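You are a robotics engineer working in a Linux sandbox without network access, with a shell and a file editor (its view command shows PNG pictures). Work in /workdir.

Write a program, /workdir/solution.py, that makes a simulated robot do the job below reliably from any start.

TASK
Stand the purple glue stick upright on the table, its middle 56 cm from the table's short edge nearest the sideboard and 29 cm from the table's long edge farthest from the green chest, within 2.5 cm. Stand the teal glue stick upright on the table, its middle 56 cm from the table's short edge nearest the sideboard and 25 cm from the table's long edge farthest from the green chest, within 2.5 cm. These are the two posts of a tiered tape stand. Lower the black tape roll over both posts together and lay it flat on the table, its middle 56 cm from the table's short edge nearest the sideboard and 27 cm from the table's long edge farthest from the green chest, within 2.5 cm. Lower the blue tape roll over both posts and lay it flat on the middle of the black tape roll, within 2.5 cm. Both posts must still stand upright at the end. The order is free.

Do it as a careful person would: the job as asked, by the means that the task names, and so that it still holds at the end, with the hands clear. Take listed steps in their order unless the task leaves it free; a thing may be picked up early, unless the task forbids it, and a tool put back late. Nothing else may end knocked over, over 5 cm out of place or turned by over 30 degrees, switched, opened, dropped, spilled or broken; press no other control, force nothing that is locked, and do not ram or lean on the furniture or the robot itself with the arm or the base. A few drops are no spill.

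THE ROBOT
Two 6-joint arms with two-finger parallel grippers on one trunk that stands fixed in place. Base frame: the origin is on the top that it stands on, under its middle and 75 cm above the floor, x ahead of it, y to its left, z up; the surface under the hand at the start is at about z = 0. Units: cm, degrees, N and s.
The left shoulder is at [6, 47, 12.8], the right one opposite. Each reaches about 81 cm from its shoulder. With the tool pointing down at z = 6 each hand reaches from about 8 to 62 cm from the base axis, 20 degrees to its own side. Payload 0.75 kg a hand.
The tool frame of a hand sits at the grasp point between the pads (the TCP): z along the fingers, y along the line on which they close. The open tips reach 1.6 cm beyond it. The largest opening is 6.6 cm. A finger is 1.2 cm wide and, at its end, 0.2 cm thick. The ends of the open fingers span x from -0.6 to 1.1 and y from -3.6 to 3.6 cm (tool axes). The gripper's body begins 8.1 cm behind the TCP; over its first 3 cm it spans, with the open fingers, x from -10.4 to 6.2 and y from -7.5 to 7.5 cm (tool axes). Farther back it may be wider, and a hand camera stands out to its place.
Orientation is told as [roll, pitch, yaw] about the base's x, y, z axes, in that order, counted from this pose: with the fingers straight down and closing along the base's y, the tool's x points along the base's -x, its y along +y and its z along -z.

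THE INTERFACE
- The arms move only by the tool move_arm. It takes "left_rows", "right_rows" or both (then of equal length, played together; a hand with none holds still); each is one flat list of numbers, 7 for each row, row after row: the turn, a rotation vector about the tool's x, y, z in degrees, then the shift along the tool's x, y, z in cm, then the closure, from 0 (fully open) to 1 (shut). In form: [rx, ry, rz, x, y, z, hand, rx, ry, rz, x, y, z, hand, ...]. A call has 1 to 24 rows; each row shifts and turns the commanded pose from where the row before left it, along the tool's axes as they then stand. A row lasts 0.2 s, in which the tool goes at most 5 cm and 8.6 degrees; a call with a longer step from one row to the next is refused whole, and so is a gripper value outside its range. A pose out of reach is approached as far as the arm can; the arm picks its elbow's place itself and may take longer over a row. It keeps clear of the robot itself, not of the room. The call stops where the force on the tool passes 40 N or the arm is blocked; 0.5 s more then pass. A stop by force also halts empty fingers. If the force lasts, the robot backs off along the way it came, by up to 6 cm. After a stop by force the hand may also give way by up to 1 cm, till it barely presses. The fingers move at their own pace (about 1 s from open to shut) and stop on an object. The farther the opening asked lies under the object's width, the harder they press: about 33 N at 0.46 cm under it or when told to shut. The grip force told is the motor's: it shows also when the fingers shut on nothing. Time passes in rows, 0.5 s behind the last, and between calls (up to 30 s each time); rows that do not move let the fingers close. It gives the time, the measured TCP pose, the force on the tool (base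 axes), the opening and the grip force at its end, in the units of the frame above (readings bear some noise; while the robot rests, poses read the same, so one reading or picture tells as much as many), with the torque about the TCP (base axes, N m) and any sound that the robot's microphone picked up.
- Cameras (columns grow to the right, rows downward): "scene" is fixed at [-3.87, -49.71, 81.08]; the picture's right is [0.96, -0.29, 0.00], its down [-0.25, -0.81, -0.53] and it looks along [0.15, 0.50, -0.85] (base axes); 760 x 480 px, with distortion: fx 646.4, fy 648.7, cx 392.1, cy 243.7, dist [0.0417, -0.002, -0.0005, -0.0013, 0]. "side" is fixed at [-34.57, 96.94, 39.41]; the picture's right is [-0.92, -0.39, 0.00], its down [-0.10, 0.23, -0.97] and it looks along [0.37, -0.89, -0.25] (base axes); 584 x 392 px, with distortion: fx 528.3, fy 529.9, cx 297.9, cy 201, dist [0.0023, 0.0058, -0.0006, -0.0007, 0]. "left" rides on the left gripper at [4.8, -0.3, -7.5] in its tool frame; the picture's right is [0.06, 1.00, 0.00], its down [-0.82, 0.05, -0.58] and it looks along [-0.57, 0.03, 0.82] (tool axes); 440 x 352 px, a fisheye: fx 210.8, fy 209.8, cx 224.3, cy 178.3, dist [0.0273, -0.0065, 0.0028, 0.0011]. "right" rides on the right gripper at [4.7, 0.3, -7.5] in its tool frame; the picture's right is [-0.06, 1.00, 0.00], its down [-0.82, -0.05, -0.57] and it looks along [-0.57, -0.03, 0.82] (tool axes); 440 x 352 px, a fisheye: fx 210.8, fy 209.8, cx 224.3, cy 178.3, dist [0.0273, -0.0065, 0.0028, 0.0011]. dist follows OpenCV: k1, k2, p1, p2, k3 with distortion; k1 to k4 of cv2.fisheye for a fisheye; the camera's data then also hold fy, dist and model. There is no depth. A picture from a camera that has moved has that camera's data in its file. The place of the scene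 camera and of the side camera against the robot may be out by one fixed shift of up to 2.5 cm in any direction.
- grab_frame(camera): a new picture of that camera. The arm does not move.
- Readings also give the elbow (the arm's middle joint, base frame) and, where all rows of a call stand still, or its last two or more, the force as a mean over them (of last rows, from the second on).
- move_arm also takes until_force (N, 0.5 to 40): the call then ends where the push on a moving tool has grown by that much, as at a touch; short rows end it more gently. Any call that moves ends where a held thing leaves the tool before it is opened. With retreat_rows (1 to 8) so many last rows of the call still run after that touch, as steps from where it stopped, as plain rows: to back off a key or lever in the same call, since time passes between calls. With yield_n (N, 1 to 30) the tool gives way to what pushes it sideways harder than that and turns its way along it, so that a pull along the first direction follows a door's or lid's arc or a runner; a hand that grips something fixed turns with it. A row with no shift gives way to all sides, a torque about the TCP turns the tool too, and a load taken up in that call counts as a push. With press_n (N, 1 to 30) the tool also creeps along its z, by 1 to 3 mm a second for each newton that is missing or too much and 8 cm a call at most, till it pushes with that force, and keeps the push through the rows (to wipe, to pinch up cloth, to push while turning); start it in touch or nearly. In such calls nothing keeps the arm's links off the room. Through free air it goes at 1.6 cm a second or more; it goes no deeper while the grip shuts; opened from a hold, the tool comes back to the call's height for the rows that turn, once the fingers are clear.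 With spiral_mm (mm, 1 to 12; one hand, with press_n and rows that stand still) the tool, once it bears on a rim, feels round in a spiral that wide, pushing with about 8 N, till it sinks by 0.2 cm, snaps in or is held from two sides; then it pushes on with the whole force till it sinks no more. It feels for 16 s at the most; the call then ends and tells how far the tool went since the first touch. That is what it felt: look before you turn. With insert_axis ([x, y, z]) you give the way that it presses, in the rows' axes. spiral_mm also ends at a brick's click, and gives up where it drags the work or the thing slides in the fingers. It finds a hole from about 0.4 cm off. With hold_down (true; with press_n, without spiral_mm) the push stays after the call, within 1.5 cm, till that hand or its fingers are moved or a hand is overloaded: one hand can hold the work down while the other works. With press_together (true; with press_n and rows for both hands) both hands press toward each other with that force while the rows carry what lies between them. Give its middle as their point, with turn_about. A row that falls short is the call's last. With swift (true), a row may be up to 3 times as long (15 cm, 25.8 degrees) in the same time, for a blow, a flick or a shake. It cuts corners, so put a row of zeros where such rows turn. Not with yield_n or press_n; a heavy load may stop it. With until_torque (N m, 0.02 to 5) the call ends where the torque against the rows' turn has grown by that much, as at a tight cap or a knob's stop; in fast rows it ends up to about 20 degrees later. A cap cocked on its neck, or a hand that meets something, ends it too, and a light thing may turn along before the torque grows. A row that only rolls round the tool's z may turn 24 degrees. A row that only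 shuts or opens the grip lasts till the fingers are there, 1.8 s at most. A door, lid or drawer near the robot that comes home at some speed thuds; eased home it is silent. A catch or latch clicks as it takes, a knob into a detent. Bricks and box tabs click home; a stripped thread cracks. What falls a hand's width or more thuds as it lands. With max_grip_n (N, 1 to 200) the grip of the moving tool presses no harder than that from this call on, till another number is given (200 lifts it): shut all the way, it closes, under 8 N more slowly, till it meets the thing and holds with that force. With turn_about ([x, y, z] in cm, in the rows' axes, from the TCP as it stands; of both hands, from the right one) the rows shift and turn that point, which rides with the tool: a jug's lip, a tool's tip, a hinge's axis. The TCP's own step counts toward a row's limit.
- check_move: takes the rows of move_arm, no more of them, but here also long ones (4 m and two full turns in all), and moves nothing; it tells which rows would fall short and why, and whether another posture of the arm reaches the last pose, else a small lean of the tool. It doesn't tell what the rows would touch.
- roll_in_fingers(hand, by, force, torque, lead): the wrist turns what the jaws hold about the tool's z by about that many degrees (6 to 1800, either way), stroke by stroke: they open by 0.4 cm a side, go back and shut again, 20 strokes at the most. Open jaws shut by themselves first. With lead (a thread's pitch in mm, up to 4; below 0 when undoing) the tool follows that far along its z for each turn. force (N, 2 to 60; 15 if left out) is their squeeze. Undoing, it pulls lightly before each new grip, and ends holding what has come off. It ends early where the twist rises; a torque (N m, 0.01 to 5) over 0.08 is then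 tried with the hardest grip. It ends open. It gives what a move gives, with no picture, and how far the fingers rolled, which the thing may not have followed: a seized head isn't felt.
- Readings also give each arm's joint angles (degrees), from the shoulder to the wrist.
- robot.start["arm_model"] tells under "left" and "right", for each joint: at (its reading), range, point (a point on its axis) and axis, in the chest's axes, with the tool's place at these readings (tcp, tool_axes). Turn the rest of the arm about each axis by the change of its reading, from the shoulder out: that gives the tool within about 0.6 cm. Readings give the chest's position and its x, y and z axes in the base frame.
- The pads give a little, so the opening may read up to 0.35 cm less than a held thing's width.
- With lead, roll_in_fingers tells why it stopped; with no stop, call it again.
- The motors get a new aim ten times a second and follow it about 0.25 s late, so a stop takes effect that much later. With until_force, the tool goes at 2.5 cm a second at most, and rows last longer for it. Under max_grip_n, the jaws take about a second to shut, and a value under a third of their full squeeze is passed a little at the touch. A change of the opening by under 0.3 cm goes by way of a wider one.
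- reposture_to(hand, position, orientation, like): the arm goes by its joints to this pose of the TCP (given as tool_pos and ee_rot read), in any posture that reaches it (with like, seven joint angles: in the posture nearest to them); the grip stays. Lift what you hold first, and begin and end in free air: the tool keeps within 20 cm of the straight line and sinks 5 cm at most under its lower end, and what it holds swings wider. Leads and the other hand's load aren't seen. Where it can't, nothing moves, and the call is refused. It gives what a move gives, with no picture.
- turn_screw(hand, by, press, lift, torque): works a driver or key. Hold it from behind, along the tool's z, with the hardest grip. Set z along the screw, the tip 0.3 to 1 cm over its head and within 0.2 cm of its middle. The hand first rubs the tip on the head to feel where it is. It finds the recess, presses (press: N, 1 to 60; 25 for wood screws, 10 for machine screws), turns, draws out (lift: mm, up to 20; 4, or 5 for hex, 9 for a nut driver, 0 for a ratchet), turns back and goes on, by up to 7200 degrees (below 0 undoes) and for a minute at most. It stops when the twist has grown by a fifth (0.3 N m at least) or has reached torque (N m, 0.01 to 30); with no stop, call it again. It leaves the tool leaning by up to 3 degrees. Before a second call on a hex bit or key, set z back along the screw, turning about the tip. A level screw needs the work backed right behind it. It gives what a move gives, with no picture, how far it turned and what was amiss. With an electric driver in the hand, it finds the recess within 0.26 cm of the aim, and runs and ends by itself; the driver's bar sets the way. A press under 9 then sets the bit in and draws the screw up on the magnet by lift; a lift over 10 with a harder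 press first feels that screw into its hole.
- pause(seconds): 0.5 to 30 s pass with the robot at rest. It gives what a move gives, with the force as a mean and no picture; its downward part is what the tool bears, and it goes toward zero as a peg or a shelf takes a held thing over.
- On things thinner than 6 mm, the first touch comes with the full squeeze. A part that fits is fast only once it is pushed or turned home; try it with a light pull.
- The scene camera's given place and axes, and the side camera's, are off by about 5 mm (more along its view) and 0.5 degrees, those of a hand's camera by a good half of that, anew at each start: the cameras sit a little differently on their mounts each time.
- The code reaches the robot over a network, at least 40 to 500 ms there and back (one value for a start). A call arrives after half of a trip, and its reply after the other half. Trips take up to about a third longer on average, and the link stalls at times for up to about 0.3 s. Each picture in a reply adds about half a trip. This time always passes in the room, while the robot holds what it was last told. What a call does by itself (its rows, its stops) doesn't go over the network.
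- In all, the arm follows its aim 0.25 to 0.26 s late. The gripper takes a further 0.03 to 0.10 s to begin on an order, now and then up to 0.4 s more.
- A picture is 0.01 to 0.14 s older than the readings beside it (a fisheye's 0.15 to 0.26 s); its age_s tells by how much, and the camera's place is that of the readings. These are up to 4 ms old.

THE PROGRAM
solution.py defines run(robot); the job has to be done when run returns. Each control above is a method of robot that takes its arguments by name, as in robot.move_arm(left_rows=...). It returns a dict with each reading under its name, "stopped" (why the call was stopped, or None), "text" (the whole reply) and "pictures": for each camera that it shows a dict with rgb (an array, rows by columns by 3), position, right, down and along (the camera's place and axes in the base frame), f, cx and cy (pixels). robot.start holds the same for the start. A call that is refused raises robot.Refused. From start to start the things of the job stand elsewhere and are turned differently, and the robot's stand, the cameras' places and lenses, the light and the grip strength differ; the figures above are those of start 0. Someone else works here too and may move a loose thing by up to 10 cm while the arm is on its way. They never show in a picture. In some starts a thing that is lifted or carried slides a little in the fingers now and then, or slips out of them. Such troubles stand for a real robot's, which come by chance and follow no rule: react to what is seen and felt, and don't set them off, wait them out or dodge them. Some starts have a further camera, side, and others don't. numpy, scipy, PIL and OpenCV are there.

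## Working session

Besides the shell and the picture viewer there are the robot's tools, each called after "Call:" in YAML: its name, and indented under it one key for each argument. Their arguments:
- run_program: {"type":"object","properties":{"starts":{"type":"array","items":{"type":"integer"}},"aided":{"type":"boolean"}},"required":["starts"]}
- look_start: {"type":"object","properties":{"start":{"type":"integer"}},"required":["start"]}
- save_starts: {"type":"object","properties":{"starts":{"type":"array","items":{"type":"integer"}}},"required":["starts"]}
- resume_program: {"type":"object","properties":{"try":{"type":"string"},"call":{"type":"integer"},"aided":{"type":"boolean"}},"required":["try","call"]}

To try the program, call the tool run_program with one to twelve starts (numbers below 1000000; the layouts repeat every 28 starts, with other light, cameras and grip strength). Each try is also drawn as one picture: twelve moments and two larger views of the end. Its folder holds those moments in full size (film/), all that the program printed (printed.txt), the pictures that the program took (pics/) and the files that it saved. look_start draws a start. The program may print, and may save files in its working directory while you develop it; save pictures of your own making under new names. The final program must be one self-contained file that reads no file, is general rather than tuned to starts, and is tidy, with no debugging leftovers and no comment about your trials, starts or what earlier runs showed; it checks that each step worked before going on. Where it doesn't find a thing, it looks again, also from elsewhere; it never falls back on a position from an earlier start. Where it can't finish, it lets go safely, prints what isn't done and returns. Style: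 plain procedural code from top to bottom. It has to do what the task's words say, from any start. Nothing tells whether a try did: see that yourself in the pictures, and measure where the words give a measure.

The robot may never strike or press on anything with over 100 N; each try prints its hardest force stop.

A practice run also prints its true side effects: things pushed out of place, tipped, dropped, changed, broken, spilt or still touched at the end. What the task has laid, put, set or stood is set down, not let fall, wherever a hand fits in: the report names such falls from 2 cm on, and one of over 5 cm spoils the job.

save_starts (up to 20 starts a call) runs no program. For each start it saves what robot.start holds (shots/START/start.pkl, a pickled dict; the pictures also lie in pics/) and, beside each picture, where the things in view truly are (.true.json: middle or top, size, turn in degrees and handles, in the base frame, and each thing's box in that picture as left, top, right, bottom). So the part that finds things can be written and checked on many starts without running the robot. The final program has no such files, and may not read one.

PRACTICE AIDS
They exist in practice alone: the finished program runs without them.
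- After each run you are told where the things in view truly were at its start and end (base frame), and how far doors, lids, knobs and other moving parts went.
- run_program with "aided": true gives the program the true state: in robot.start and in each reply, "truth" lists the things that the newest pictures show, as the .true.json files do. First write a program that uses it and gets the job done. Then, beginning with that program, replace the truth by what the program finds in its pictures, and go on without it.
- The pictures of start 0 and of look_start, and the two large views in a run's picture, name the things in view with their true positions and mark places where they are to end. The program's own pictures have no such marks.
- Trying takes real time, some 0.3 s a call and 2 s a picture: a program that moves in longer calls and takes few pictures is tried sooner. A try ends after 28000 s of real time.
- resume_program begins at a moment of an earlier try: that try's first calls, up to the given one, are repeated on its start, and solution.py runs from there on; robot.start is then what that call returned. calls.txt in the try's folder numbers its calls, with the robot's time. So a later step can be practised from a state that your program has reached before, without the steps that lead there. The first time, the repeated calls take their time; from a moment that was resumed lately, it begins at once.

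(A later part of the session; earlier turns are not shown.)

```bash
cd /workdir && ls && wc -l src/*.py && cat ev.sh && ./ev.sh 011_start12 | cut -c1-220 | head -120
```

```text
build.py
cal.py
dev.py
ed.py
ev.sh
exp1.py
exp2.py
exp3.py
fm.py
fr.py
geo.py
kin.py
mont.py
pics
reg.py
runs
shim.py
shots
solution.py
src
start0
stats.py
summ.py
t1.py
t10.py
t11.py
t12.py
t13.py
t14.py
t15.py
t16.py
t17.py
t18.py
t2.py
t3.py
t4.py
t5.py
t6.py
t7.py
t8.py
t9.py
tmp
  243 src/a_base.py
  223 src/b_cam.py
  135 src/c_calib.py
  262 src/d_things.py
  127 src/e_plan.py
  155 src/f_moves.py
  147 src/z_main.py
 1292 total
#!/bin/bash
# key events of a run
for d in "$@"; do echo "## $d"; grep -v "creep\|settle\|look \|guess\|refined\|calibrate\|mount\|corner" runs/$d/notes.txt | grep -B${B:-2} -A${A:-0} "TROUBLE\|SOUND\|Traceback" | sed -e 's/| time_s.*//' -e 's/  */ /g' | cut -c1-190; done
## 011_start12
[202 t=292.2] confirm teal [ 25.76 -19.83 1.25] moved 0.12 q 0.96
[206 t=295.6] STOPPED stopped in row 2 (right hand): the force on the tool passed its limit at 44 N (the readings are from after the stop); the commanded pose is now the measured one 
[210 t=301.4] TROUBLE stopped in row 2 (right hand): the force on the tool passed its limit at 44 N (the readings are from after the stop)
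--
[241 t=364.2] confirm teal [ 25.75 -19.81 1.25] moved 0.11 q 0.96
[245 t=367.5] STOPPED stopped in row 2 (right hand): the force on the tool passed its limit at 45 N (the readings are from after the stop); the commanded pose is now the measured one 
[249 t=373.3] TROUBLE stopped in row 2 (right hand): the force on the tool passed its limit at 45 N (the readings are from after the stop)
--
[279 t=433.0] confirm teal [ 25.75 -19.81 1.25] moved 0.1 q 0.96
[283 t=436.4] STOPPED stopped in row 2 (right hand): the force on the tool passed its limit at 41 N (the readings are from after the stop); the commanded pose is now the measured one 
[287 t=442.1] TROUBLE stopped in row 2 (right hand): the force on the tool passed its limit at 41 N (the readings are from after the stop)
--
[318 t=503.6] confirm teal [ 25.78 -19.82 1.25] moved 0.12 q 0.97
[322 t=507.0] STOPPED stopped in row 2 (right hand): the force on the tool passed its limit at 42 N (the readings are from after the stop); the commanded pose is now the measured one 
[326 t=512.8] TROUBLE stopped in row 2 (right hand): the force on the tool passed its limit at 42 N (the readings are from after the stop)
--
[355 t=573.0] travel [-0.21 0.21 0.27 -0.09 -1.81 0.08] length 44.83 stretch 0.23
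[357 t=574.0] confirm teal [ 25.77 -19.82 1.25] moved 0.12 q 0.96
[365 t=583.0] TROUBLE the fingers met something on the way to the teal glue stick
--
[395 t=643.4] confirm teal [ 25.78 -19.81 1.25] moved 0.11 q 0.97
[399 t=646.8] STOPPED stopped in row 2 (right hand): the force on the tool passed its limit at 41 N (the readings are from after the stop); the commanded pose is now the measured one 
[403 t=652.7] TROUBLE stopped in row 2 (right hand): the force on the tool passed its limit at 41 N (the readings are from after the stop)
--
[434 t=715.6] confirm teal [ 25.75 -19.84 1.25] moved 0.13 q 0.97
[438 t=719.0] STOPPED stopped in row 2 (right hand): the force on the tool passed its limit at 46 N (the readings are from after the stop); the commanded pose is now the measured one 
[442 t=724.9] TROUBLE stopped in row 2 (right hand): the force on the tool passed its limit at 46 N (the readings are from after the stop)
--
[471 t=788.0] travel [-0.4 0.36 0.26 0.32 -1.27 0.24] length 44.71 stretch 0.23
[473 t=789.1] confirm teal [ 25.77 -19.81 1.25] moved 0.1 q 0.97
[481 t=798.3] TROUBLE the fingers met something on the way to the teal glue stick
--
[512 t=859.9] confirm teal [ 25.78 -19.8 1.25] moved 0.09 q 0.97
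[516 t=863.3] STOPPED stopped in row 2 (right hand): the force on the tool passed its limit at 42 N (the readings are from after the stop); the commanded pose is now the measured one 
[520 t=869.1] TROUBLE stopped in row 2 (right hand): the force on the tool passed its limit at 42 N (the readings are from after the stop)
--
[549 t=929.3] travel [-0.29 0.4 0.41 0.42 -1.57 0.25] length 44.56 stretch 0.23
[551 t=930.3] confirm teal [ 25.74 -19.81 1.25] moved 0.11 q 0.98
[559 t=939.4] TROUBLE the fingers met something on the way to the teal glue stick
```

```bash
cd /workdir && cat src/a_base.py src/e_plan.py
```

```text
"""Build a tiered tape stand: two glue sticks as posts, two tape rolls lowered over them.

The scene camera's picture of the tablecloth serves as a map. Every hand picture is matched
to it, which gives the hand's true pose; the things are then measured in those pictures.
Units are cm and degrees. A pose is a 4 x 4 matrix in the base frame.
"""
import cv2
import numpy as np
from scipy.optimize import least_squares
from scipy.spatial.transform import Rotation

HANDS = ("right", "left")
SIDE = {"right": -1, "left": 1}
UP = np.array([0.0, 0.0, 1.0])
FULL_OPENING = 6.6
PLAY = np.array([0.12, 0.12, 0.08, 0.2, 0.2, 0.8])  # what the joints' play leaves open of a hand's pose

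# The map of the table plane.
CELL = 0.15
MAP_X, MAP_Y = np.arange(-22, 64, CELL), np.arange(-82, 56, CELL)
GRID = np.stack(np.meshgrid(MAP_X, MAP_Y, [0.0], indexing="ij"), -1)[:, :, 0]

state = {}


class Trouble(Exception):
    """A step did not work."""


# ---------------------------------------------------------------- geometry

def unit(v):
    v = np.asarray(v, float)
    return v / np.maximum(np.linalg.norm(v, axis=-1, keepdims=True), 1e-9)


def rotation(vector):
    return cv2.Rodrigues(np.radians(np.asarray(vector, float)))[0]


def turn_of(matrix):
    return Rotation.from_matrix(matrix[:3, :3]).as_rotvec(degrees=True)


def frame(position, axes=np.eye(3)):
    pose = np.eye(4)
    pose[:3, :3], pose[:3, 3] = axes, position
    return pose


def tool_pose(position, yaw=0.0, pitch=0.0, roll=0.0):
    axes = Rotation.from_euler("xyz", [roll, pitch, yaw], degrees=True).as_matrix()
    return frame(position, axes @ np.diag([-1.0, 1.0, -1.0]))


def nudged(pose, change):
    """The pose shifted by change[:3] and turned on the spot by change[3:], in base axes."""
    return frame(pose[:3, 3] + change[:3], rotation(change[3:]) @ pose[:3, :3])


def shifted(pose, shift):
    return frame(pose[:3, 3] + shift, pose[:3, :3])


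def change_between(old, new):
    return np.r_[new[:3, 3] - old[:3, 3], turn_of(new[:3, :3] @ old[:3, :3].T)]


def apply(pose, points):
    return np.asarray(points) @ pose[:3, :3].T + pose[:3, 3]


def heading(angle):
    return np.array([np.cos(np.radians(angle)), np.sin(np.radians(angle)), 0.0])


def gap(a, b):
    """Distance in the table's plane."""
    return np.linalg.norm(np.asarray(a)[..., :2] - np.asarray(b)[..., :2], axis=-1)


# ---------------------------------------------------------------- the arms

def read_arm(start, hand):
    """The arm's chain of turning joints and what it is commanded to."""
    model = start["arm_model"][hand]
    chest = frame(start["chest position"], np.array(start["chest axes"]).T)
    used = [i for i, axis in enumerate(model["axis"]) if np.any(axis)]
    tool_axes = Rotation.from_matrix(np.array(model["tool_axes"]).T).as_matrix()
    return {"used": used,
            "at": np.array(model["at"])[used],
            "range": np.array(model["range"])[used],
            "points": apply(chest, np.array(model["point"])[used]),
            "axes": unit(np.array(model["axis"])[used] @ chest[:3, :3].T),
            "tool": chest @ frame(model["tcp"], tool_axes),
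            "command": np.array(start[hand + "_joint angles"])[used],
            "forward lead": np.full(len(used), 0.3),
            "closure": 0.0}


def chain(hand, joints):
    """The tool's pose at these joint angles, and the joints' points and axes."""
    arm = state[hand]
    motion, points, axes = np.eye(4), [], []
    for point, axis, angle in zip(arm["points"], arm["axes"], joints - arm["at"]):
        points.append(apply(motion, point))
        axes.append(motion[:3, :3] @ axis)
        turn = rotation(axis * angle)
        motion = motion @ frame(point - turn @ point, turn)
    return motion @ arm["tool"], np.array(points), np.array(axes)


def read_joints(hand):
    return np.array(state["reply"][hand + "_joint angles"])[state[hand]["used"]]


def read_pose(hand):
    roll, pitch, yaw = state["reply"][hand + "_ee_rot"]
    return tool_pose(state["reply"][hand + "_tool_pos"], yaw, pitch, roll)


def read_opening(hand):
    return state["reply"][hand + "_grip_width"]


def modelled_pose(hand, joints, reading, offsets):
    """Where the tool is if the joints read wrong by these offsets."""
    return chain(hand, joints + offsets)[0] @ np.linalg.inv(chain(hand, joints)[0]) @ reading


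def true_pose(hand):
    arm = state[hand]
    pose = modelled_pose(hand, read_joints(hand), read_pose(hand), arm["offsets"])
    return nudged(pose, arm["drift"])


def joints_near(hand, pose, joints):
    """Joint angles near these that bring the tool to the pose, or None."""
    for _ in range(40):
        reached, points, axes = chain(hand, joints)
        error = change_between(reached, pose)
        if np.abs(error).max() < 0.01:
            return joints
        jacobian = np.r_[np.radians(np.cross(axes, reached[:3, 3] - points)).T, axes.T]
        step = np.linalg.solve(jacobian.T @ jacobian + 1e-5 * np.eye(6), jacobian.T @ error)
        joints = joints + step * min(1.0, 20 / np.abs(step).max())
    return None


def solve_joints(hand, pose):
    """Joint readings that truly bring the tool to this pose, elbow up; None if out of reach."""
    arm = state[hand]
    away = pose[:3, 3] - 20 * pose[:3, 2] - arm["points"][0]
    guess = np.array([-SIDE[hand] * np.degrees(np.arctan2(away[1], away[0])), 0.0, 90.0, 0.0, 90.0, 0.0])
    start, _, axes = chain(hand, guess)
    guess[5] = change_between(start, pose)[3:] @ axes[5]
    joints = joints_near(hand, pose, guess)
    if joints is None:
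        return None
    joints = joints - arm["offsets"]
    joints[5] = (joints[5] + 180) % 360 - 180
    inside = (joints > arm["range"][:, 0] + 3) & (joints < arm["range"][:, 1] - 3)
    return joints if inside.all() and joints[4] > 15 else None


def send(hand, commands):
    """Play these joint commands as rows of tool steps, split where a step is too long."""
    arm, rows = state[hand], []
    for old, new in zip([arm["command"], *commands], commands):
        whole = change_between(chain(hand, old)[0], chain(hand, new)[0])
        parts = int(max(np.linalg.norm(whole[:3]) // 4.5, np.linalg.norm(whole[3:]) // 7.8)) + 1
        points = np.linspace(old, new, parts + 1)
        for before, after in zip(points, points[1:]):
            step = np.linalg.inv(chain(hand, before)[0]) @ chain(hand, after)[0]
            rows.append(([*turn_of(step), *step[:3, 3], arm["closure"]], after))
    for first in range(0, len(rows), 24):
        batch = rows[first:first + 24]
        state["reply"] = state["robot"].move_arm(**{hand + "_rows": [float(v) for row, _ in batch for v in row]})
        arm["command"] = batch[-1][1]
        if state["reply"]["stopped"]:
            arm["command"] = read_joints(hand)
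            raise Trouble(state["reply"]["stopped"].split(";")[0])


def dead_band(hand, joints):
    """How far a joint's command must turn back before the joint follows; the shoulder's grows with its lever."""
    points = chain(hand, joints)[1]
    return np.array([0.35, 0.85 + 0.026 * gap(points[4], points[1]), 0.85, 0.25, 0.45, 0.4])


def move(hand, pose, pace=3.0):
    """One straight move toward a true pose, pace cm a row; gives the error that remains.

    Against the friction, each joint's command leads it by as much as it last had to.
    """
    arm = state[hand]
    joints, goal = read_joints(hand), solve_joints(hand, nudged(pose, -arm["drift"]))
    if goal is None:
        raise Trouble(f"the {hand} hand can't reach {np.round(pose[:3, 3], 1)}")
    start, end = chain(hand, joints)[0][:3, 3], chain(hand, goal)[0][:3, 3]
    count = int(max(1, np.ceil(np.linalg.norm(end - start) / pace), np.ceil(np.abs(goal - joints).max() / (2 * pace + 1))))
    lead, anchor, direction, commands = arm["command"] - joints, joints, np.zeros(6), []
    for share in np.arange(1, count + 1) / count:
        guess = joints + share * (goal - joints)
        aim = joints_near(hand, frame(start + share * (end - start), chain(hand, guess)[0][:3, :3]), guess)
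        aim = guess if aim is None else aim
        moving = np.abs(aim - anchor) > 0.3
        direction, anchor = np.where(moving, np.sign(aim - anchor), direction), np.where(moving, aim, anchor)
        commands.append(aim + np.where(direction, arm["forward lead"] - dead_band(hand, aim) * (direction < 0), lead))
    send(hand, commands)
    lead, band = arm["command"] - read_joints(hand), dead_band(hand, goal)
    arm["forward lead"] = np.where(direction, lead + band * (direction < 0), np.clip(arm["forward lead"], lead, lead + band))
    return change_between(pose, true_pose(hand))


def settle(hand, pose, within):
    """Move there and correct until the tool is that near."""
    for _ in range(4):
        error = move(hand, pose)
        note("  settle", error)
        if np.linalg.norm(error[:3]) < within and np.linalg.norm(error[3:]) < 1.2:
            return
    if np.linalg.norm(error[:3]) > 1.0 or np.linalg.norm(error[3:]) > 4:
        raise Trouble(f"the {hand} hand stays short of {np.round(pose[:3, 3], 1)}")


def creep(hand, pose, step):
    """Go there in short steps, each correcting the one before. False if something holds the hand back."""
    way = pose[:3, 3] - true_pose(hand)[:3, 3]
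    for rest in np.linspace(1, 0, int(np.linalg.norm(way) // step) + 2)[1:]:
        for allowed in (0.7, 0.6):
            error = move(hand, shifted(pose, -rest * way), 1.0)
            note("  creep", round(pose[2, 3] - rest * way[2], 2), error, state["reply"][hand + "_force"])
            if -error[:3] @ unit(way) < allowed:
                break
        else:
            return False
    return True


def set_opening(hand, width):
    state[hand]["closure"] = float(np.clip(1 - width / FULL_OPENING, 0, 1))
    send(hand, [state[hand]["command"]])


# ---------------------------------------------------------------- where the hand fits

# The robot's pole and arm bases as upright cylinders: x, y, radius, height.
ROBOT_PARTS = np.array([(0, 0, 5, 11), (0, 0, 2, 100), (6, 47, 11, 3), (6, -47, 11, 3), (6, 47, 7, 20), (6, -47, 7, 20)])
CLUTTER_HEIGHT = 8.5
SAFE_HEIGHT = 12.0  # what is carried this high clears everything on the table
BODY = np.array([[x, y, z] for x in np.linspace(-10.4, 6.2, 7) for y in np.linspace(-7.5, 7.5, 7) for z in (-8.1, -11.1)]
                + [[x, y, z] for x in (-4, 0, 4) for y in (-4, 0, 4) for z in (-15, -19, -23)])


def approach_opening(name):
    return 4.5 if name in STICKS else 3.4


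def hand_points(opening):
    sections = [[np.interp(-z, [-row[0] for row in FINGER], column) for column in zip(*FINGER)]
                for z in np.linspace(1.6, -8, 9)]
    return np.concatenate([BODY, finger_points(opening, -1, sections), finger_points(opening, 1, sections)])


def thing_points(name):
    return np.concatenate([ring(THINGS[name]["radius"], z, 16) for z in np.linspace(0, THINGS[name]["height"], 4)])


def cylinders_of(name):
    pose, radius = state["poses"][name], THINGS[name]["radius"]
    axis = apply(pose, np.outer(np.linspace(0, THINGS[name]["height"], 6), UP))
    return np.c_[axis[:, :2], np.full(6, radius), axis[:, 2] + radius * np.sin(np.radians(tilt_of(pose)))]


def clearance(points, cylinders):
    distances = np.maximum(gap(points[:, None], cylinders) - cylinders[:, 2], points[:, 2:] - cylinders[:, 3])
    return distances.min(initial=99.0)


def crowding(points, name):
    """A cost for these points coming near anything but the thing itself; 0 with room to spare."""
    clutter = state["clutter"][gap(state["clutter"], points.mean(0)) < 22]
    clutter = np.c_[clutter[:, :2], np.tile([0.5, CLUTTER_HEIGHT], (len(clutter), 1))]
    others = np.concatenate([cylinders_of(other) for other in THINGS if other != name])
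    return (3 * max(0, 3.5 - clearance(points, ROBOT_PARTS)) ** 2
            + 2 * max(0, 2 - clearance(points, others)) ** 2
            + 1 * max(0, 1.5 - clearance(points, clutter)) ** 2)


def stretch(hand, pose):
    """A cost that is 0 well within the arm's reach and about 4 at its limit."""
    distance = np.linalg.norm(pose[:3, 3] - 20 * pose[:3, 2] - state[hand]["points"][1])
    return (max(0.0, distance - 50) / 5) ** 2


def aligned(pose, own_axis, direction):
    """The pose after the least turn that brings an axis, given in its own frame, to this direction."""
    axis = pose[:3, :3] @ own_axis
    angle = np.degrees(np.arccos(np.clip(axis @ direction, -1, 1)))
    return nudged(pose, np.r_[0, 0, 0, angle * unit(np.cross(axis, direction))])


def raised(pose, points):
    """The pose lifted until these points of the tool's frame are at the safe height."""
    return shifted(pose, max(0, SAFE_HEIGHT - apply(pose, points)[:, 2].min()) * UP)


def grips(name):
    """Tool poses that hold the thing: a roll by its wall on the tool's +y side, a stick by its cap."""
    pose = state["poses"][name]
    if name in STICKS and tilt_of(pose) > 45:
        for lean, side in ((35, 1), (45, 1), (30, -1), (15, -1)):
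            fingers = -np.cos(np.radians(lean)) * UP - np.sin(np.radians(lean)) * unit(pose[:3, 2] * [1, 1, 0])
            closing = side * unit(np.cross(UP, pose[:3, 2]))
            tool = frame(apply(pose, 7 * UP), np.c_[np.cross(closing, fingers), closing, fingers])
            yield tool @ frame([-0.2, 0, -1.0])
        return
    wall = (THINGS[name]["radius"] + HOLE_RADIUS) / 2
    for yaw in range(-180, 180, 15):
        tool = aligned(tool_pose(apply(pose, THINGS[name]["height"] * UP), yaw), -UP, pose[:3, 2])
        yield tool @ frame([-0.2, 0, 1.8] if name in STICKS else [-0.2, wall, 0.4])


def placing_pose(held, spot, like):
    """The tool's pose, turned about as like is, that sets the held thing level on this spot."""
    tool = aligned(like, held[:3, 2], UP)
    return shifted(tool, spot - (tool @ held)[:3, 3])


def plan(name, spot, turns=None):
    """The hand, the thing's pose in it and its pose at the end for taking a thing to a spot, or None.

    turns are those of the hand about the vertical that may be used; None sets it down closing along y.
    """
    points, options = hand_points(approach_opening(name)), []
    for grip in grips(name):
        held = np.linalg.inv(grip) @ state["poses"][name]
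        grip_cost = crowding(apply(grip, points), name) + np.linalg.norm(change_between(tool_pose(UP), grip)[3:]) / 90
        for turn in [0] if turns is None else turns:
            end = placing_pose(held, spot, tool_pose(UP) if turns is None else nudged(grip, np.r_[np.zeros(5), turn]))
            cost = grip_cost + (0 if turns is None else crowding(apply(end, points), name) + abs(turn) / 90)
            options += [(cost + stretch(hand, grip) + stretch(hand, end), hand, grip, held, end) for hand in HANDS]
    for cost, hand, grip, held, end in sorted(options, key=lambda option: option[0]):
        load = np.concatenate([points, apply(held, thing_points(name))])
        poses = (grip, grip @ frame(-8 * UP), raised(grip, load), end, raised(end, load))
        if (all(stretch(hand, pose) < 3.6 and clearance(apply(pose, points), ROBOT_PARTS) > 1 for pose in poses)
                and all(solve_joints(hand, pose) is not None for pose in poses)):
            note("plan", name, hand, "cost", cost, "grip", grip[:3, 3], change_between(tool_pose(UP), grip)[3:], "end", end[:3, 3], change_between(tool_pose(UP), end)[3:])
            return hand, held, end
    return None


def plan_aside(name):
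    """A plan that sets the thing down on bare cloth, off the stand's place but within easy reach of it."""
    goal, radius = state["goals"]["black"], THINGS[name]["radius"]
    others = np.concatenate([ROBOT_PARTS, *(cylinders_of(other) for other in THINGS if other != name)])
    spots = []
    for spot in GRID[::14, ::14].reshape(-1, 3):
        if 6 < spot[0] < 40 and 10 + radius < gap(spot, goal) < 36:
            room = min(gap(spot, state["clutter"]).min(), clearance(spot[None], others)) - radius
            reach = min(stretch(hand, tool_pose(spot + 13 * UP)) + stretch(hand, tool_pose(goal + 13 * UP)) for hand in HANDS)
            if room > 1:
                spots.append((max(0, 6 - room) + reach + gap(spot, state["poses"][name][:3, 3]) / 10, *spot))
    turns = range(-180, 180, 30) if tilt_of(state["poses"][name]) > 45 else (0, -45, 45)
    for _, *spot in sorted(spots)[:40:3]:
        found = plan(name, np.array(spot), turns)
        if found:
            return found
    raise Trouble(f"no hand can move the {THINGS[name]['title']}")
```

```bash
cd /workdir && cat src/f_moves.py src/z_main.py
```

```text
# ---------------------------------------------------------------- handling

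POST_VIEW = np.array([-0.8, 1.6, SAFE_HEIGHT])  # a roll held here from a post shows it through its hole


def look(hand):
    """A hand picture; its place on the map also corrects what is known of the hand's pose."""
    shot = grab(hand)
    match = "table" in state and (register(shot, 6, 2) or register(shot, 14, 5))
    state[hand]["drift"], shot["matched"] = shot["drift"], bool(match)
    note("look", len(state["keep"]), hand, len(match[0]) if match else 0, "drift", shot["drift"], "at", true_pose(hand)[:3, 3]); state["keep"].append(shot)
    return shot


def travel(hand, pose, load=np.zeros((0, 3))):
    """Up to the safe height and across to above the pose, round the robot's pole if it is in the way."""
    points = np.concatenate([hand_points(read_opening(hand)), load])
    now = true_pose(hand)
    start, end = raised(now, points), raised(pose, points)
    if start[2, 3] > now[2, 3] + 0.7:
        move(hand, start, 1.5)
    way = change_between(start, end)
    room = [clearance(apply(nudged(start, share * way), points), ROBOT_PARTS) for share in np.linspace(0, 1, 12)]
    if min(room) < min(3.5, room[0] - 0.3, room[-1] - 0.3):
        angles = [np.degrees(np.arctan2(p[1, 3], p[0, 3])) for p in (start, end)]
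        note("detour", room)
        for share, like in ((0, start), (0.5, start), (1, end)):
            place = max(20 if share == 0.5 else 18, gap(like[:3, 3], UP)) * heading(np.interp(share, [0, 1], angles))
            move(hand, frame(place + like[2, 3] * UP, like[:3, :3]))
    error = move(hand, end)
    note("  travel", error, "length", np.linalg.norm(way[:3]), "stretch", stretch(hand, end))


def park(hand):
    pose = tool_pose([44, 47 * SIDE[hand], 22])
    if gap(true_pose(hand)[:3, 3], pose[:3, 3]) > 4:
        travel(hand, pose)


def confirm(name, shot):
    """Measure a thing again where it is thought to rest."""
    old = state["poses"][name]
    pose, quality = fit_resting([shot], name, old)
    note("confirm", name, pose[:3, 3], "moved", gap(pose[:3, 3], old[:3, 3]), "q", quality); shot.setdefault("fits", []).append((name, pose))
    seen = quality > 0.6 or (name in STICKS and shows_cap(shot, name, pose))
    if not seen or gap(pose[:3, 3], old[:3, 3]) > 1.0:
        raise Trouble(f"the {THINGS[name]['title']} isn't where it was")
    state["poses"][name] = pose


def holds(hand):
    return state[hand]["closure"] == 1 and 1.1 < read_opening(hand) < 3.0


def measure_held(hand, name, held):
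    """The thing's pose in the fingers as the camera sees it now, for it may have slid."""
    if not holds(hand):
        raise Trouble(f"the {THINGS[name]['title']} isn't in the fingers")
    shot = look(hand)
    expected = hand_pose(shot) @ held
    pose, quality = fit([shot], name, expected, [0.3, 0.3, 0.2, 1, 1, 1e-3], 0.3)
    for slide in (0, 0.8) if quality < 0.7 else ():
        other, better = fit([shot], name, shifted(expected, -slide * UP), [0.7, 0.7, 0.7, 8, 8, 1e-3])
        if better > quality + 0.05:
            pose, quality = other, better
    note("held", name, (np.linalg.inv(hand_pose(shot)) @ pose)[:3, 3], (np.linalg.inv(hand_pose(shot)) @ pose)[:3, 2], "world", pose[:3, 3], pose[:3, 2], "q", quality, "opening", read_opening(hand)); shot.setdefault("fits", []).append((name, pose))
    if quality < 0.35:
        raise Trouble(f"the {THINGS[name]['title']} doesn't sit in the fingers as it should")
    state["poses"][name] = pose
    return np.linalg.inv(hand_pose(shot)) @ pose, shot


def pick(hand, name, held):
    """Close the fingers on a thing, watching it all the way; gives its pose in them."""
    def grip(back):
        return state["poses"][name] @ np.linalg.inv(held) @ frame(-back * UP)

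    set_opening(hand, approach_opening(name))
    travel(hand, grip(8))
    move(hand, grip(8))
    for back in (3.5, 0):
        confirm(name, look(hand))
        if not creep(hand, grip(back), 1.5):
            raise Trouble(f"the fingers met something on the way to the {THINGS[name]['title']}")
    confirm(name, look(hand))
    if np.linalg.norm(change_between(true_pose(hand), grip(0))[:3]) > 0.35:
        settle(hand, grip(0), 0.3)
    taken = np.linalg.inv(true_pose(hand)) @ state["poses"][name]
    set_opening(hand, 0)
    return measure_held(hand, name, taken)[0]


def withdraw(hand, load=np.zeros((0, 3))):
    """Straight up to the safe height."""
    creep(hand, raised(true_pose(hand), np.concatenate([hand_points(FULL_OPENING), load])), 2.5)


def release(hand, name):
    """A roll leaves the inner finger little room beside the posts."""
    set_opening(hand, approach_opening(name) if name in STICKS else read_opening(hand) + 0.9)


def lay(hand, name, held, end, spot, over_posts):
    """Carry the held thing to its spot and set it down."""
    def above(height):
        return shifted(placing_pose(held, spot, end), height * UP)

    def load():
        return apply(held, thing_points(name))

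    withdraw(hand, load())
    held, _ = measure_held(hand, name, held)
    if over_posts:
        for post in STICKS:
            travel(hand, placing_pose(held, place_of(post) + POST_VIEW, end), load())
            held, shot = measure_held(hand, name, held)
            confirm(post, shot)
        spot = np.r_[roll_place()[0][:2], spot[2]]
    else:
        travel(hand, above(SAFE_HEIGHT - spot[2]), load())
        held, _ = measure_held(hand, name, held)
    settle(hand, above(SAFE_HEIGHT - 0.5 - spot[2]), 0.35)
    for height, step in [(8.5 - spot[2], 0.8)] * over_posts + [(1.2, 1.5)]:
        if not creep(hand, above(height), step):
            raise Trouble(f"the {THINGS[name]['title']} met something on the way down")
        held, _ = measure_held(hand, name, held)
    creep(hand, above(-0.35), 0.8)
    state["poses"][name] = frame([*(true_pose(hand) @ held)[:2, 3], spot[2]])


def transfer(name, hand, held, end, over_posts=False):
    """Take a thing to where the plan has it. If that fails while it is held, it is put back."""
    spot, origin = (end @ held)[:3, 3], state["poses"][name]
    for other in HANDS:
        if other != hand:
            park(other)
    try:
        held = pick(hand, name, held)
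        lay(hand, name, held, end, spot, over_posts)
    except Trouble:
        if holds(hand):
            load, back = apply(held, thing_points(name)), origin @ np.linalg.inv(held)
            if gap(true_pose(hand)[:3, 3], back[:3, 3]) > 1.5:
                withdraw(hand, load)
                travel(hand, back, load)
            creep(hand, back, 1.0)
            state["poses"][name] = origin
        raise
    finally:
        if holds(hand):
            release(hand, name)
        withdraw(hand)
    confirm(name, look(hand))


# ---------------------------------------------------------------- the job

# Goals from the table's long edge and from its short edge.
GOALS = {"purple": (29, 56, 0), "teal": (25, 56, 0), "black": (27, 56, 0)}
POST_SPACING = np.array([3.0, 0, 0])  # a little closer than the goals, so that the rolls pass with room
POST_OFFSET = np.array([0, -0.5, 0])  # leaves room for a finger between the posts and the roll's wall
# Hand poses for a survey: x, y, z, yaw.
VIEWS = {"right": [(22, -28, 22, 0), (22, -10, 22, 0), (21, 0, 18, 0), (20, -14, 19, -70), (10, -20, 20, 90), (42, -50, 22, 0)],
         "left": [(20, 26, 22, 0), (10, 22, 20, -90), (20, 8, 20, 0), (20, 8, 18, 70)]}
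ROUNDS = 12


def survey(variant):
    """Picture the table from above and from both hands, and find everything on it."""
    if "table" not in state:
        forget_calibration()
    scenes, shots = [grab("scene")], []
    for hand in HANDS:
        park(hand)
        set_opening(hand, FULL_OPENING)
    scenes.append(grab("scene"))
    note("survey", variant); state["keep"].append(scenes[1]); kept = len(state["keep"]) - 1
    for hand in HANDS:
        for x, y, z, yaw in VIEWS[hand]:
            travel(hand, tool_pose([x + 3 * (variant % 3), y + 2 * (variant % 3) * SIDE[hand], z], yaw - 12 * (variant % 2)))
            shots.append(look(hand))
            if not shots[-1]["matched"] and yaw == 0:
                scenes.append(grab("scene"))
        park(hand)
    shots.insert(0, without_arms(scenes))
    note("scenes", len(scenes)); state["keep"][kept] = {**shots[0], "truth": scenes[1].get("truth"), "rgb": shots[0]["rgb"].astype(np.uint8)}
    if sum(shot["matched"] for shot in shots[1:]) < 6:
        calibrate(shots[0], shots[1:])
        balance_colours(shots)
        state["table"] = find_corner(shots[1:])
        state["goals"] = {name: apply(state["table"], goal) for name, goal in GOALS.items()}
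        note("goal", state["goals"]["black"], turn_of(state["table"]))
    missing = []
    for name in ("blue", "black", *STICKS):
        if name == "black" and rests_at("blue", THINGS["black"]["height"]):
            if gap(place_of("blue"), state["poses"].get(name, frame(UP))[:3, 3]) > 2.5:
                state["poses"][name] = frame(place_of("blue") * [1, 1, 0])
            continue
        pose = find(name, shots)
        if pose is None:
            missing.append(THINGS[name]["title"])
            state["poses"].pop(name, None)
        else:
            state["poses"][name] = pose
    if missing:
        raise Trouble("not found: " + ", ".join(missing))
    clutter = find_clutter(shots)
    for name in THINGS:
        clutter = clutter[gap(clutter[:, None], cylinders_of(name)).min(1) > THINGS[name]["radius"] + 3]
    state["clutter"] = clutter


def place_of(name):
    return state["poses"][name][:3, 3]


def rests_at(name, level):
    return name in state["poses"] and tilt_of(state["poses"][name]) < 1 and abs(place_of(name)[2] - level) < 0.3


def roll_place():
    """The middle for a roll that leaves the posts most room, from its wall and the finger in it; and that room."""
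    posts = np.array([place_of(name) for name in STICKS])
    steps = np.arange(-2, 2, 0.05)
    middles = posts.mean(0) + np.stack(np.meshgrid(steps, steps, [0]), -1).reshape(-1, 1, 3)
    to_wall = HOLE_RADIUS - THINGS["teal"]["radius"] - gap(middles, posts)
    to_finger = (middles - posts)[..., 1] - 0.5
    room = np.minimum(to_wall, to_finger).min(1)
    return middles[room.argmax(), 0], room.max()


def is_done(name):
    if name in STICKS:
        return rests_at(name, 0) and gap(place_of(name), state["goals"][name]) < 1.9
    below = STICKS if name == "black" else ["black"]
    return (all(is_done(other) for other in below) and rests_at(name, THINGS["black"]["height"] * (name == "blue"))
            and all(gap(place_of(name), place_of(post)) < HOLE_RADIUS - 0.8 for post in STICKS)
            and gap(place_of(name), state["goals"][name] if name == "black" else place_of("black")) < 2.0)


def next_step():
    """The thing to place next and its spot."""
    if all(is_done(name) for name in STICKS) and roll_place()[1] > 0.3:
        if is_done("black"):
            return "blue", roll_place()[0] + THINGS["black"]["height"] * UP
        return "black", roll_place()[0]
    spot = state["goals"]["black"] + POST_OFFSET + POST_SPACING / 2
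    if rests_at("purple", 0) and gap(place_of("purple"), spot) < 0.7:
        return "teal", place_of("purple") - POST_SPACING
    return "purple", spot


def uncovered(name):
    """The thing itself, or the roll that has to go before it can be taken."""
    points = apply(state["poses"][name], thing_points(name))
    for roll in ROLLS:
        near = roll != name and clearance(points, cylinders_of(roll)) < (1.5 if name in STICKS else -0.5)
        if near and (not rests_at(name, 0) if name in STICKS else place_of(roll)[2] > place_of(name)[2] + 0.5):
            return uncovered(roll)
    return name


def take_step():
    """Place the next thing, or first clear away what is in its way."""
    name, spot = next_step()
    note("==== step", name, spot)
    needed = thing_points(name) + spot
    if name in ROLLS:
        needed = np.concatenate([needed, needed + [0, 2.5, 0]])
    later = list(THINGS)[list(THINGS).index(name) + 1:]
    in_the_way = [other for other in later if clearance(needed, cylinders_of(other)) < 1.5]
    first = uncovered(in_the_way[-1] if in_the_way else name)
    found = first == name and tilt_of(state["poses"][name]) <= 45 and plan(name, spot)
    if found:
        transfer(name, *found, over_posts=name in ROLLS)
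    else:
        transfer(first, *plan_aside(first))


def run(robot):
    state.clear()
    state.update({"robot": robot, "reply": robot.start, "poses": {}})
    note("start"); state["keep"] = []
    for hand in HANDS:
        state[hand] = read_arm(robot.start, hand)
    for attempt in range(ROUNDS):
        try:
            survey(attempt)
            if is_done("blue"):
                print("The tape stand is built.")
                return
            for _ in range(10 if attempt < ROUNDS - 1 else 0):
                if not is_done("blue"):
                    take_step()
        except (Trouble, robot.Refused) as trouble:
            note("TROUBLE", trouble)
            print(f"Looking again: {trouble}")
    for hand in HANDS:
        park(hand)
    print("Not done:", ", ".join(THINGS[name]["title"] for name in THINGS if "goals" not in state or not is_done(name)))
```

```bash
cd /workdir && grep -n "" runs/011_start12/notes.txt | sed -n '/t=28[0-9]/,/t=302/p' | cut -c1-420 | head -60
```

```text
229:[190 t=280.2]   creep 8.99 [-0.04  0.01 -0.04  0.05 -0.03 -0.27] [0.9, 4.4, 5.3]
230:[191 t=280.2]     truth ('g', 18.5, -6.4, 6.0, 1)
231:[191 t=280.2] look 44 right 73 drift [-0.11  0.06  0.01  0.15  0.08 -0.03] at [18.56 -6.45  8.98]
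232:[191 t=280.2] held purple [ 0.06 -0.07  7.87] [-0.    0.01 -1.  ] world [18.54 -6.39  1.11] [-0.   -0.01  1.  ] q 0.98 opening 2.31
233:[192 t=281.3]   creep 8.25 [-0.05  0.02  0.01  0.25  0.09  0.37] [0.3, 2.7, 4.7]
234:[193 t=282.1]   creep 7.52 [-0.05 -0.03  0.29  0.24 -0.01  0.15] [2.3, 8.0, 13.4]
235:[195 t=284.6]   creep 9.51 [-0.02 -0.12 -0.34 -0.39  0.13  0.08] [0.0, -2.4, -8.4]
236:[196 t=285.8]   creep 11.57 [ 0.03  0.08 -0.05  0.12 -0.03  0.07] [-1.4, -1.5, -9.2]
237:[197 t=287.0]   creep 13.62 [-0.03 -0.07  0.02  0.13 -0.01  0.16] [-0.7, -1.4, -8.1]
238:[198 t=287.0]     truth ('g', 18.5, -6.5, 4.9, 0)
239:[198 t=287.0] look 45 right 136 drift [-0.08  0.07 -0.05  0.13  0.04 -0.05] at [18.55 -6.65 13.58]
240:[198 t=287.0] confirm purple [18.47 -6.45  0.  ] moved 0.07 q 0.66
241:[198 t=287.0] ==== step teal [15.47 -6.45  0.  ]
242:[198 t=287.0] plan teal right cost 15.8 grip [ 23.32 -12.8    2.22] [-18.43 -26.09 -68.79] end [ 21.92 -19.95   7.33] [ 52.05  43.3  -90.15]
243:[200 t=291.2]   travel [-0.07  0.07 -0.03 -0.31  0.62 -0.03] length 4.21 stretch 0.23
244:[202 t=292.2] look 46 right 37 drift [-0.05  0.07  0.13  0.03  0.12 -0.19] at [22.09 -9.05  9.47]
245:[202 t=292.2] confirm teal [ 25.76 -19.83   1.25] moved 0.12 q 0.96
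246:[203 t=293.6]   creep 8.41 [ 0.12  0.05 -0.13  0.   -0.22  0.11] [4.5, 19.6, -0.3]
247:[204 t=294.6]   creep 7.36 [ 0.03  0.02  0.43  0.44 -0.27  0.06] [4.1, 17.5, 2.0]
248:[205 t=295.6]   creep 6.3 [0.18 0.2  1.37 1.49 0.08 0.53] [2.2, 12.4, 29.6]
249:[206 t=295.6] STOPPED stopped in row 2 (right hand): the force on the tool passed its limit at 44 N (the readings are from after the stop); the commanded pose is now the measured one | time_s: 296.8; left_tool_pos: [44.39, 47.24, 21.68]; left_ee_rot: [-2.3, 0.1, -1.0]; left_force: [0.3, 0.3, -0.1]; left_torque: [0.01, -0.11, 0.02]; left_grip_width: 6.62; left_gripper_force: 0.1; left_joint angles: [-1.5, 4.8, 0.0
250:[207 t=298.0]   creep 9.76 [-0.05 -0.13 -1.14 -0.76  0.03 -0.7 ] [-1.5, -3.6, -7.4]
251:[208 t=299.0]   creep 9.76 [-0.01 -0.06 -0.02 -0.21  0.04  0.03] [-0.6, -3.8, -8.1]
252:[209 t=300.2]   creep 11.82 [-0.02 -0.01  0.    0.36 -0.01  0.05] [-0.8, -2.1, -8.1]
253:[210 t=301.4]   creep 13.88 [-0.05  0.1   0.05  0.43  0.13  0.2 ] [-0.5, -2.4, -8.2]
254:[210 t=301.4] TROUBLE stopped in row 2 (right hand): the force on the tool passed its limit at 44 N (the readings are from after the stop)
255:[212 t=306.4]   travel [-0.17 -0.07 -0.51  1.1   0.96 -0.14] length 43. stretch 0.
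256:[215 t=308.4] survey 2
257:[216 t=310.8]   travel [ 0.21 -0.22  0.52  0.11 -1.31  0.31] length 22.03 stretch 0.
258:[217 t=310.8] look 48 right 144 drift [ 0.23 -0.06 -0.02  0.    0.04 -0.19] at [ 28.49 -32.35  22.38]
259:[218 t=313.3]   travel [-0.24  0.23 -0.25 -0.52 -0.21 -0.12] length 18.36 stretch 0.
260:[219 t=313.3] look 49 right 188 drift [ 0.02 -0.25 -0.01  0.04  0.03 -0.14] at [ 27.56 -13.96  21.76]
261:[220 t=315.1]   travel [ 0.02 -0.09 -0.06 -0.21 -0.08  0.16] length 10.66 stretch 0.67
262:[221 t=315.1] look 50 right 170 drift [-0.09 -0.17  0.04  0.14 -0.12 -0.13] at [26.92 -4.01 17.99]
263:[222 t=318.2]   travel [ 0.11  0.15  0.4   0.65 -0.25  0.07] length 14.06 stretch 0.
264:[223 t=318.2] look 51 right 167 drift [ 0.12  0.15 -0.05 -0.05  0.15  0.28] at [ 26.32 -17.52  19.31]
265:[224 t=324.0]   travel [-0.09 -0.07  0.05 -0.07 -0.28 -0.37] length 12.2 stretch 0.
266:[225 t=324.0] look 52 right 167 drift [-0.08  0.05  0.16  0.21 -0.01 -0.21] at [ 15.72 -24.18  20.25]
267:[226 t=328.0]   travel [-0.1  -0.32 -1.02  1.65  1.19  0.42] length 43.99 stretch 0.11
268:[227 t=328.0] look 53 right 85 drift [-0.3   0.16 -0.15 -0.23 -0.29  0.39] at [ 47.68 -54.21  20.67]
269:[228 t=329.5]   travel [ 0.21 -0.06  0.34 -0.03 -0.44  0.09] length 8.2 stretch 0.
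270:[229 t=331.9]   travel [ 0.43 -0.12  0.56 -0.63 -1.5   0.26] length 25.05 stretch 0.
271:[230 t=331.9] look 54 left 106 drift [ 0.2   0.01  0.15 -0.35 -0.04  0.2 ] at [26.61 29.92 22.6 ]
272:[231 t=337.0]   travel [-0.16  0.06  0.17 -0.03 -0.73 -0.03] length 11.6 stretch 0.
273:[232 t=337.0] look 55 left 151 drift [-0.14 -0.1   0.04  0.01 -0.26  0.26] at [15.49 25.95 20.05]
274:[233 t=340.7]   travel [ 0.03  0.04 -0.3   0.7   0.35 -0.43] length 17.47 stretch 0.
275:[234 t=340.7] look 56 left 138 drift [-0.12  0.    0.09 -0.12 -0.23 -0.21] at [26.05 12.13 19.75]
276:[235 t=343.9]   travel [ 0.17 -0.01 -0.12  0.21  0.14  0.14] length 1.76 stretch 0.
277:[236 t=343.9] look 57 left 100 drift [ 0.02 -0.08  0.11 -0.11 -0.09 -0.29] at [26.32 11.9  17.9 ]
278:[237 t=348.9]   travel [-0.25  0.04 -0.78 -1.34  1.3   0.15] length 39.51 stretch 0.
279:[237 t=348.9] scenes 2
280:[237 t=348.9]   refined blue [ 8.56 15.    0.  ] [ 0. -0.  1.] 0.92
281:[237 t=348.9]   refined black [  4.41 -21.96   0.  ] [0. 0. 1.] 0.84
282:[237 t=348.9]   refined purple [18.54 -6.45  0.  ] [0. 0. 1.] 0.84
283:[237 t=348.9]   refined teal [ 25.78 -19.7    1.25] [-0.33  0.94  0.  ] 0.83
284:[237 t=348.9] ==== step teal [15.54 -6.45  0.  ]
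285:[237 t=348.9] plan teal right cost 16.02 grip [ 23.33 -12.8    2.22] [-18.43 -26.09 -68.78] end [ 21.92 -19.95   7.33] [ 52.04  43.3  -90.14]
286:[239 t=363.2]   travel [-0.27  0.14  0.4   0.26 -1.72  0.32] length 44.65 stretch 0.23
287:[241 t=364.2] look 58 right 35 drift [-0.09  0.09  0.07 -0.14 -0.07 -0.1 ] at [22.3  -9.03  9.55]
288:[241 t=364.2] confirm teal [ 25.75 -19.81   1.25] moved 0.11 q 0.96
```

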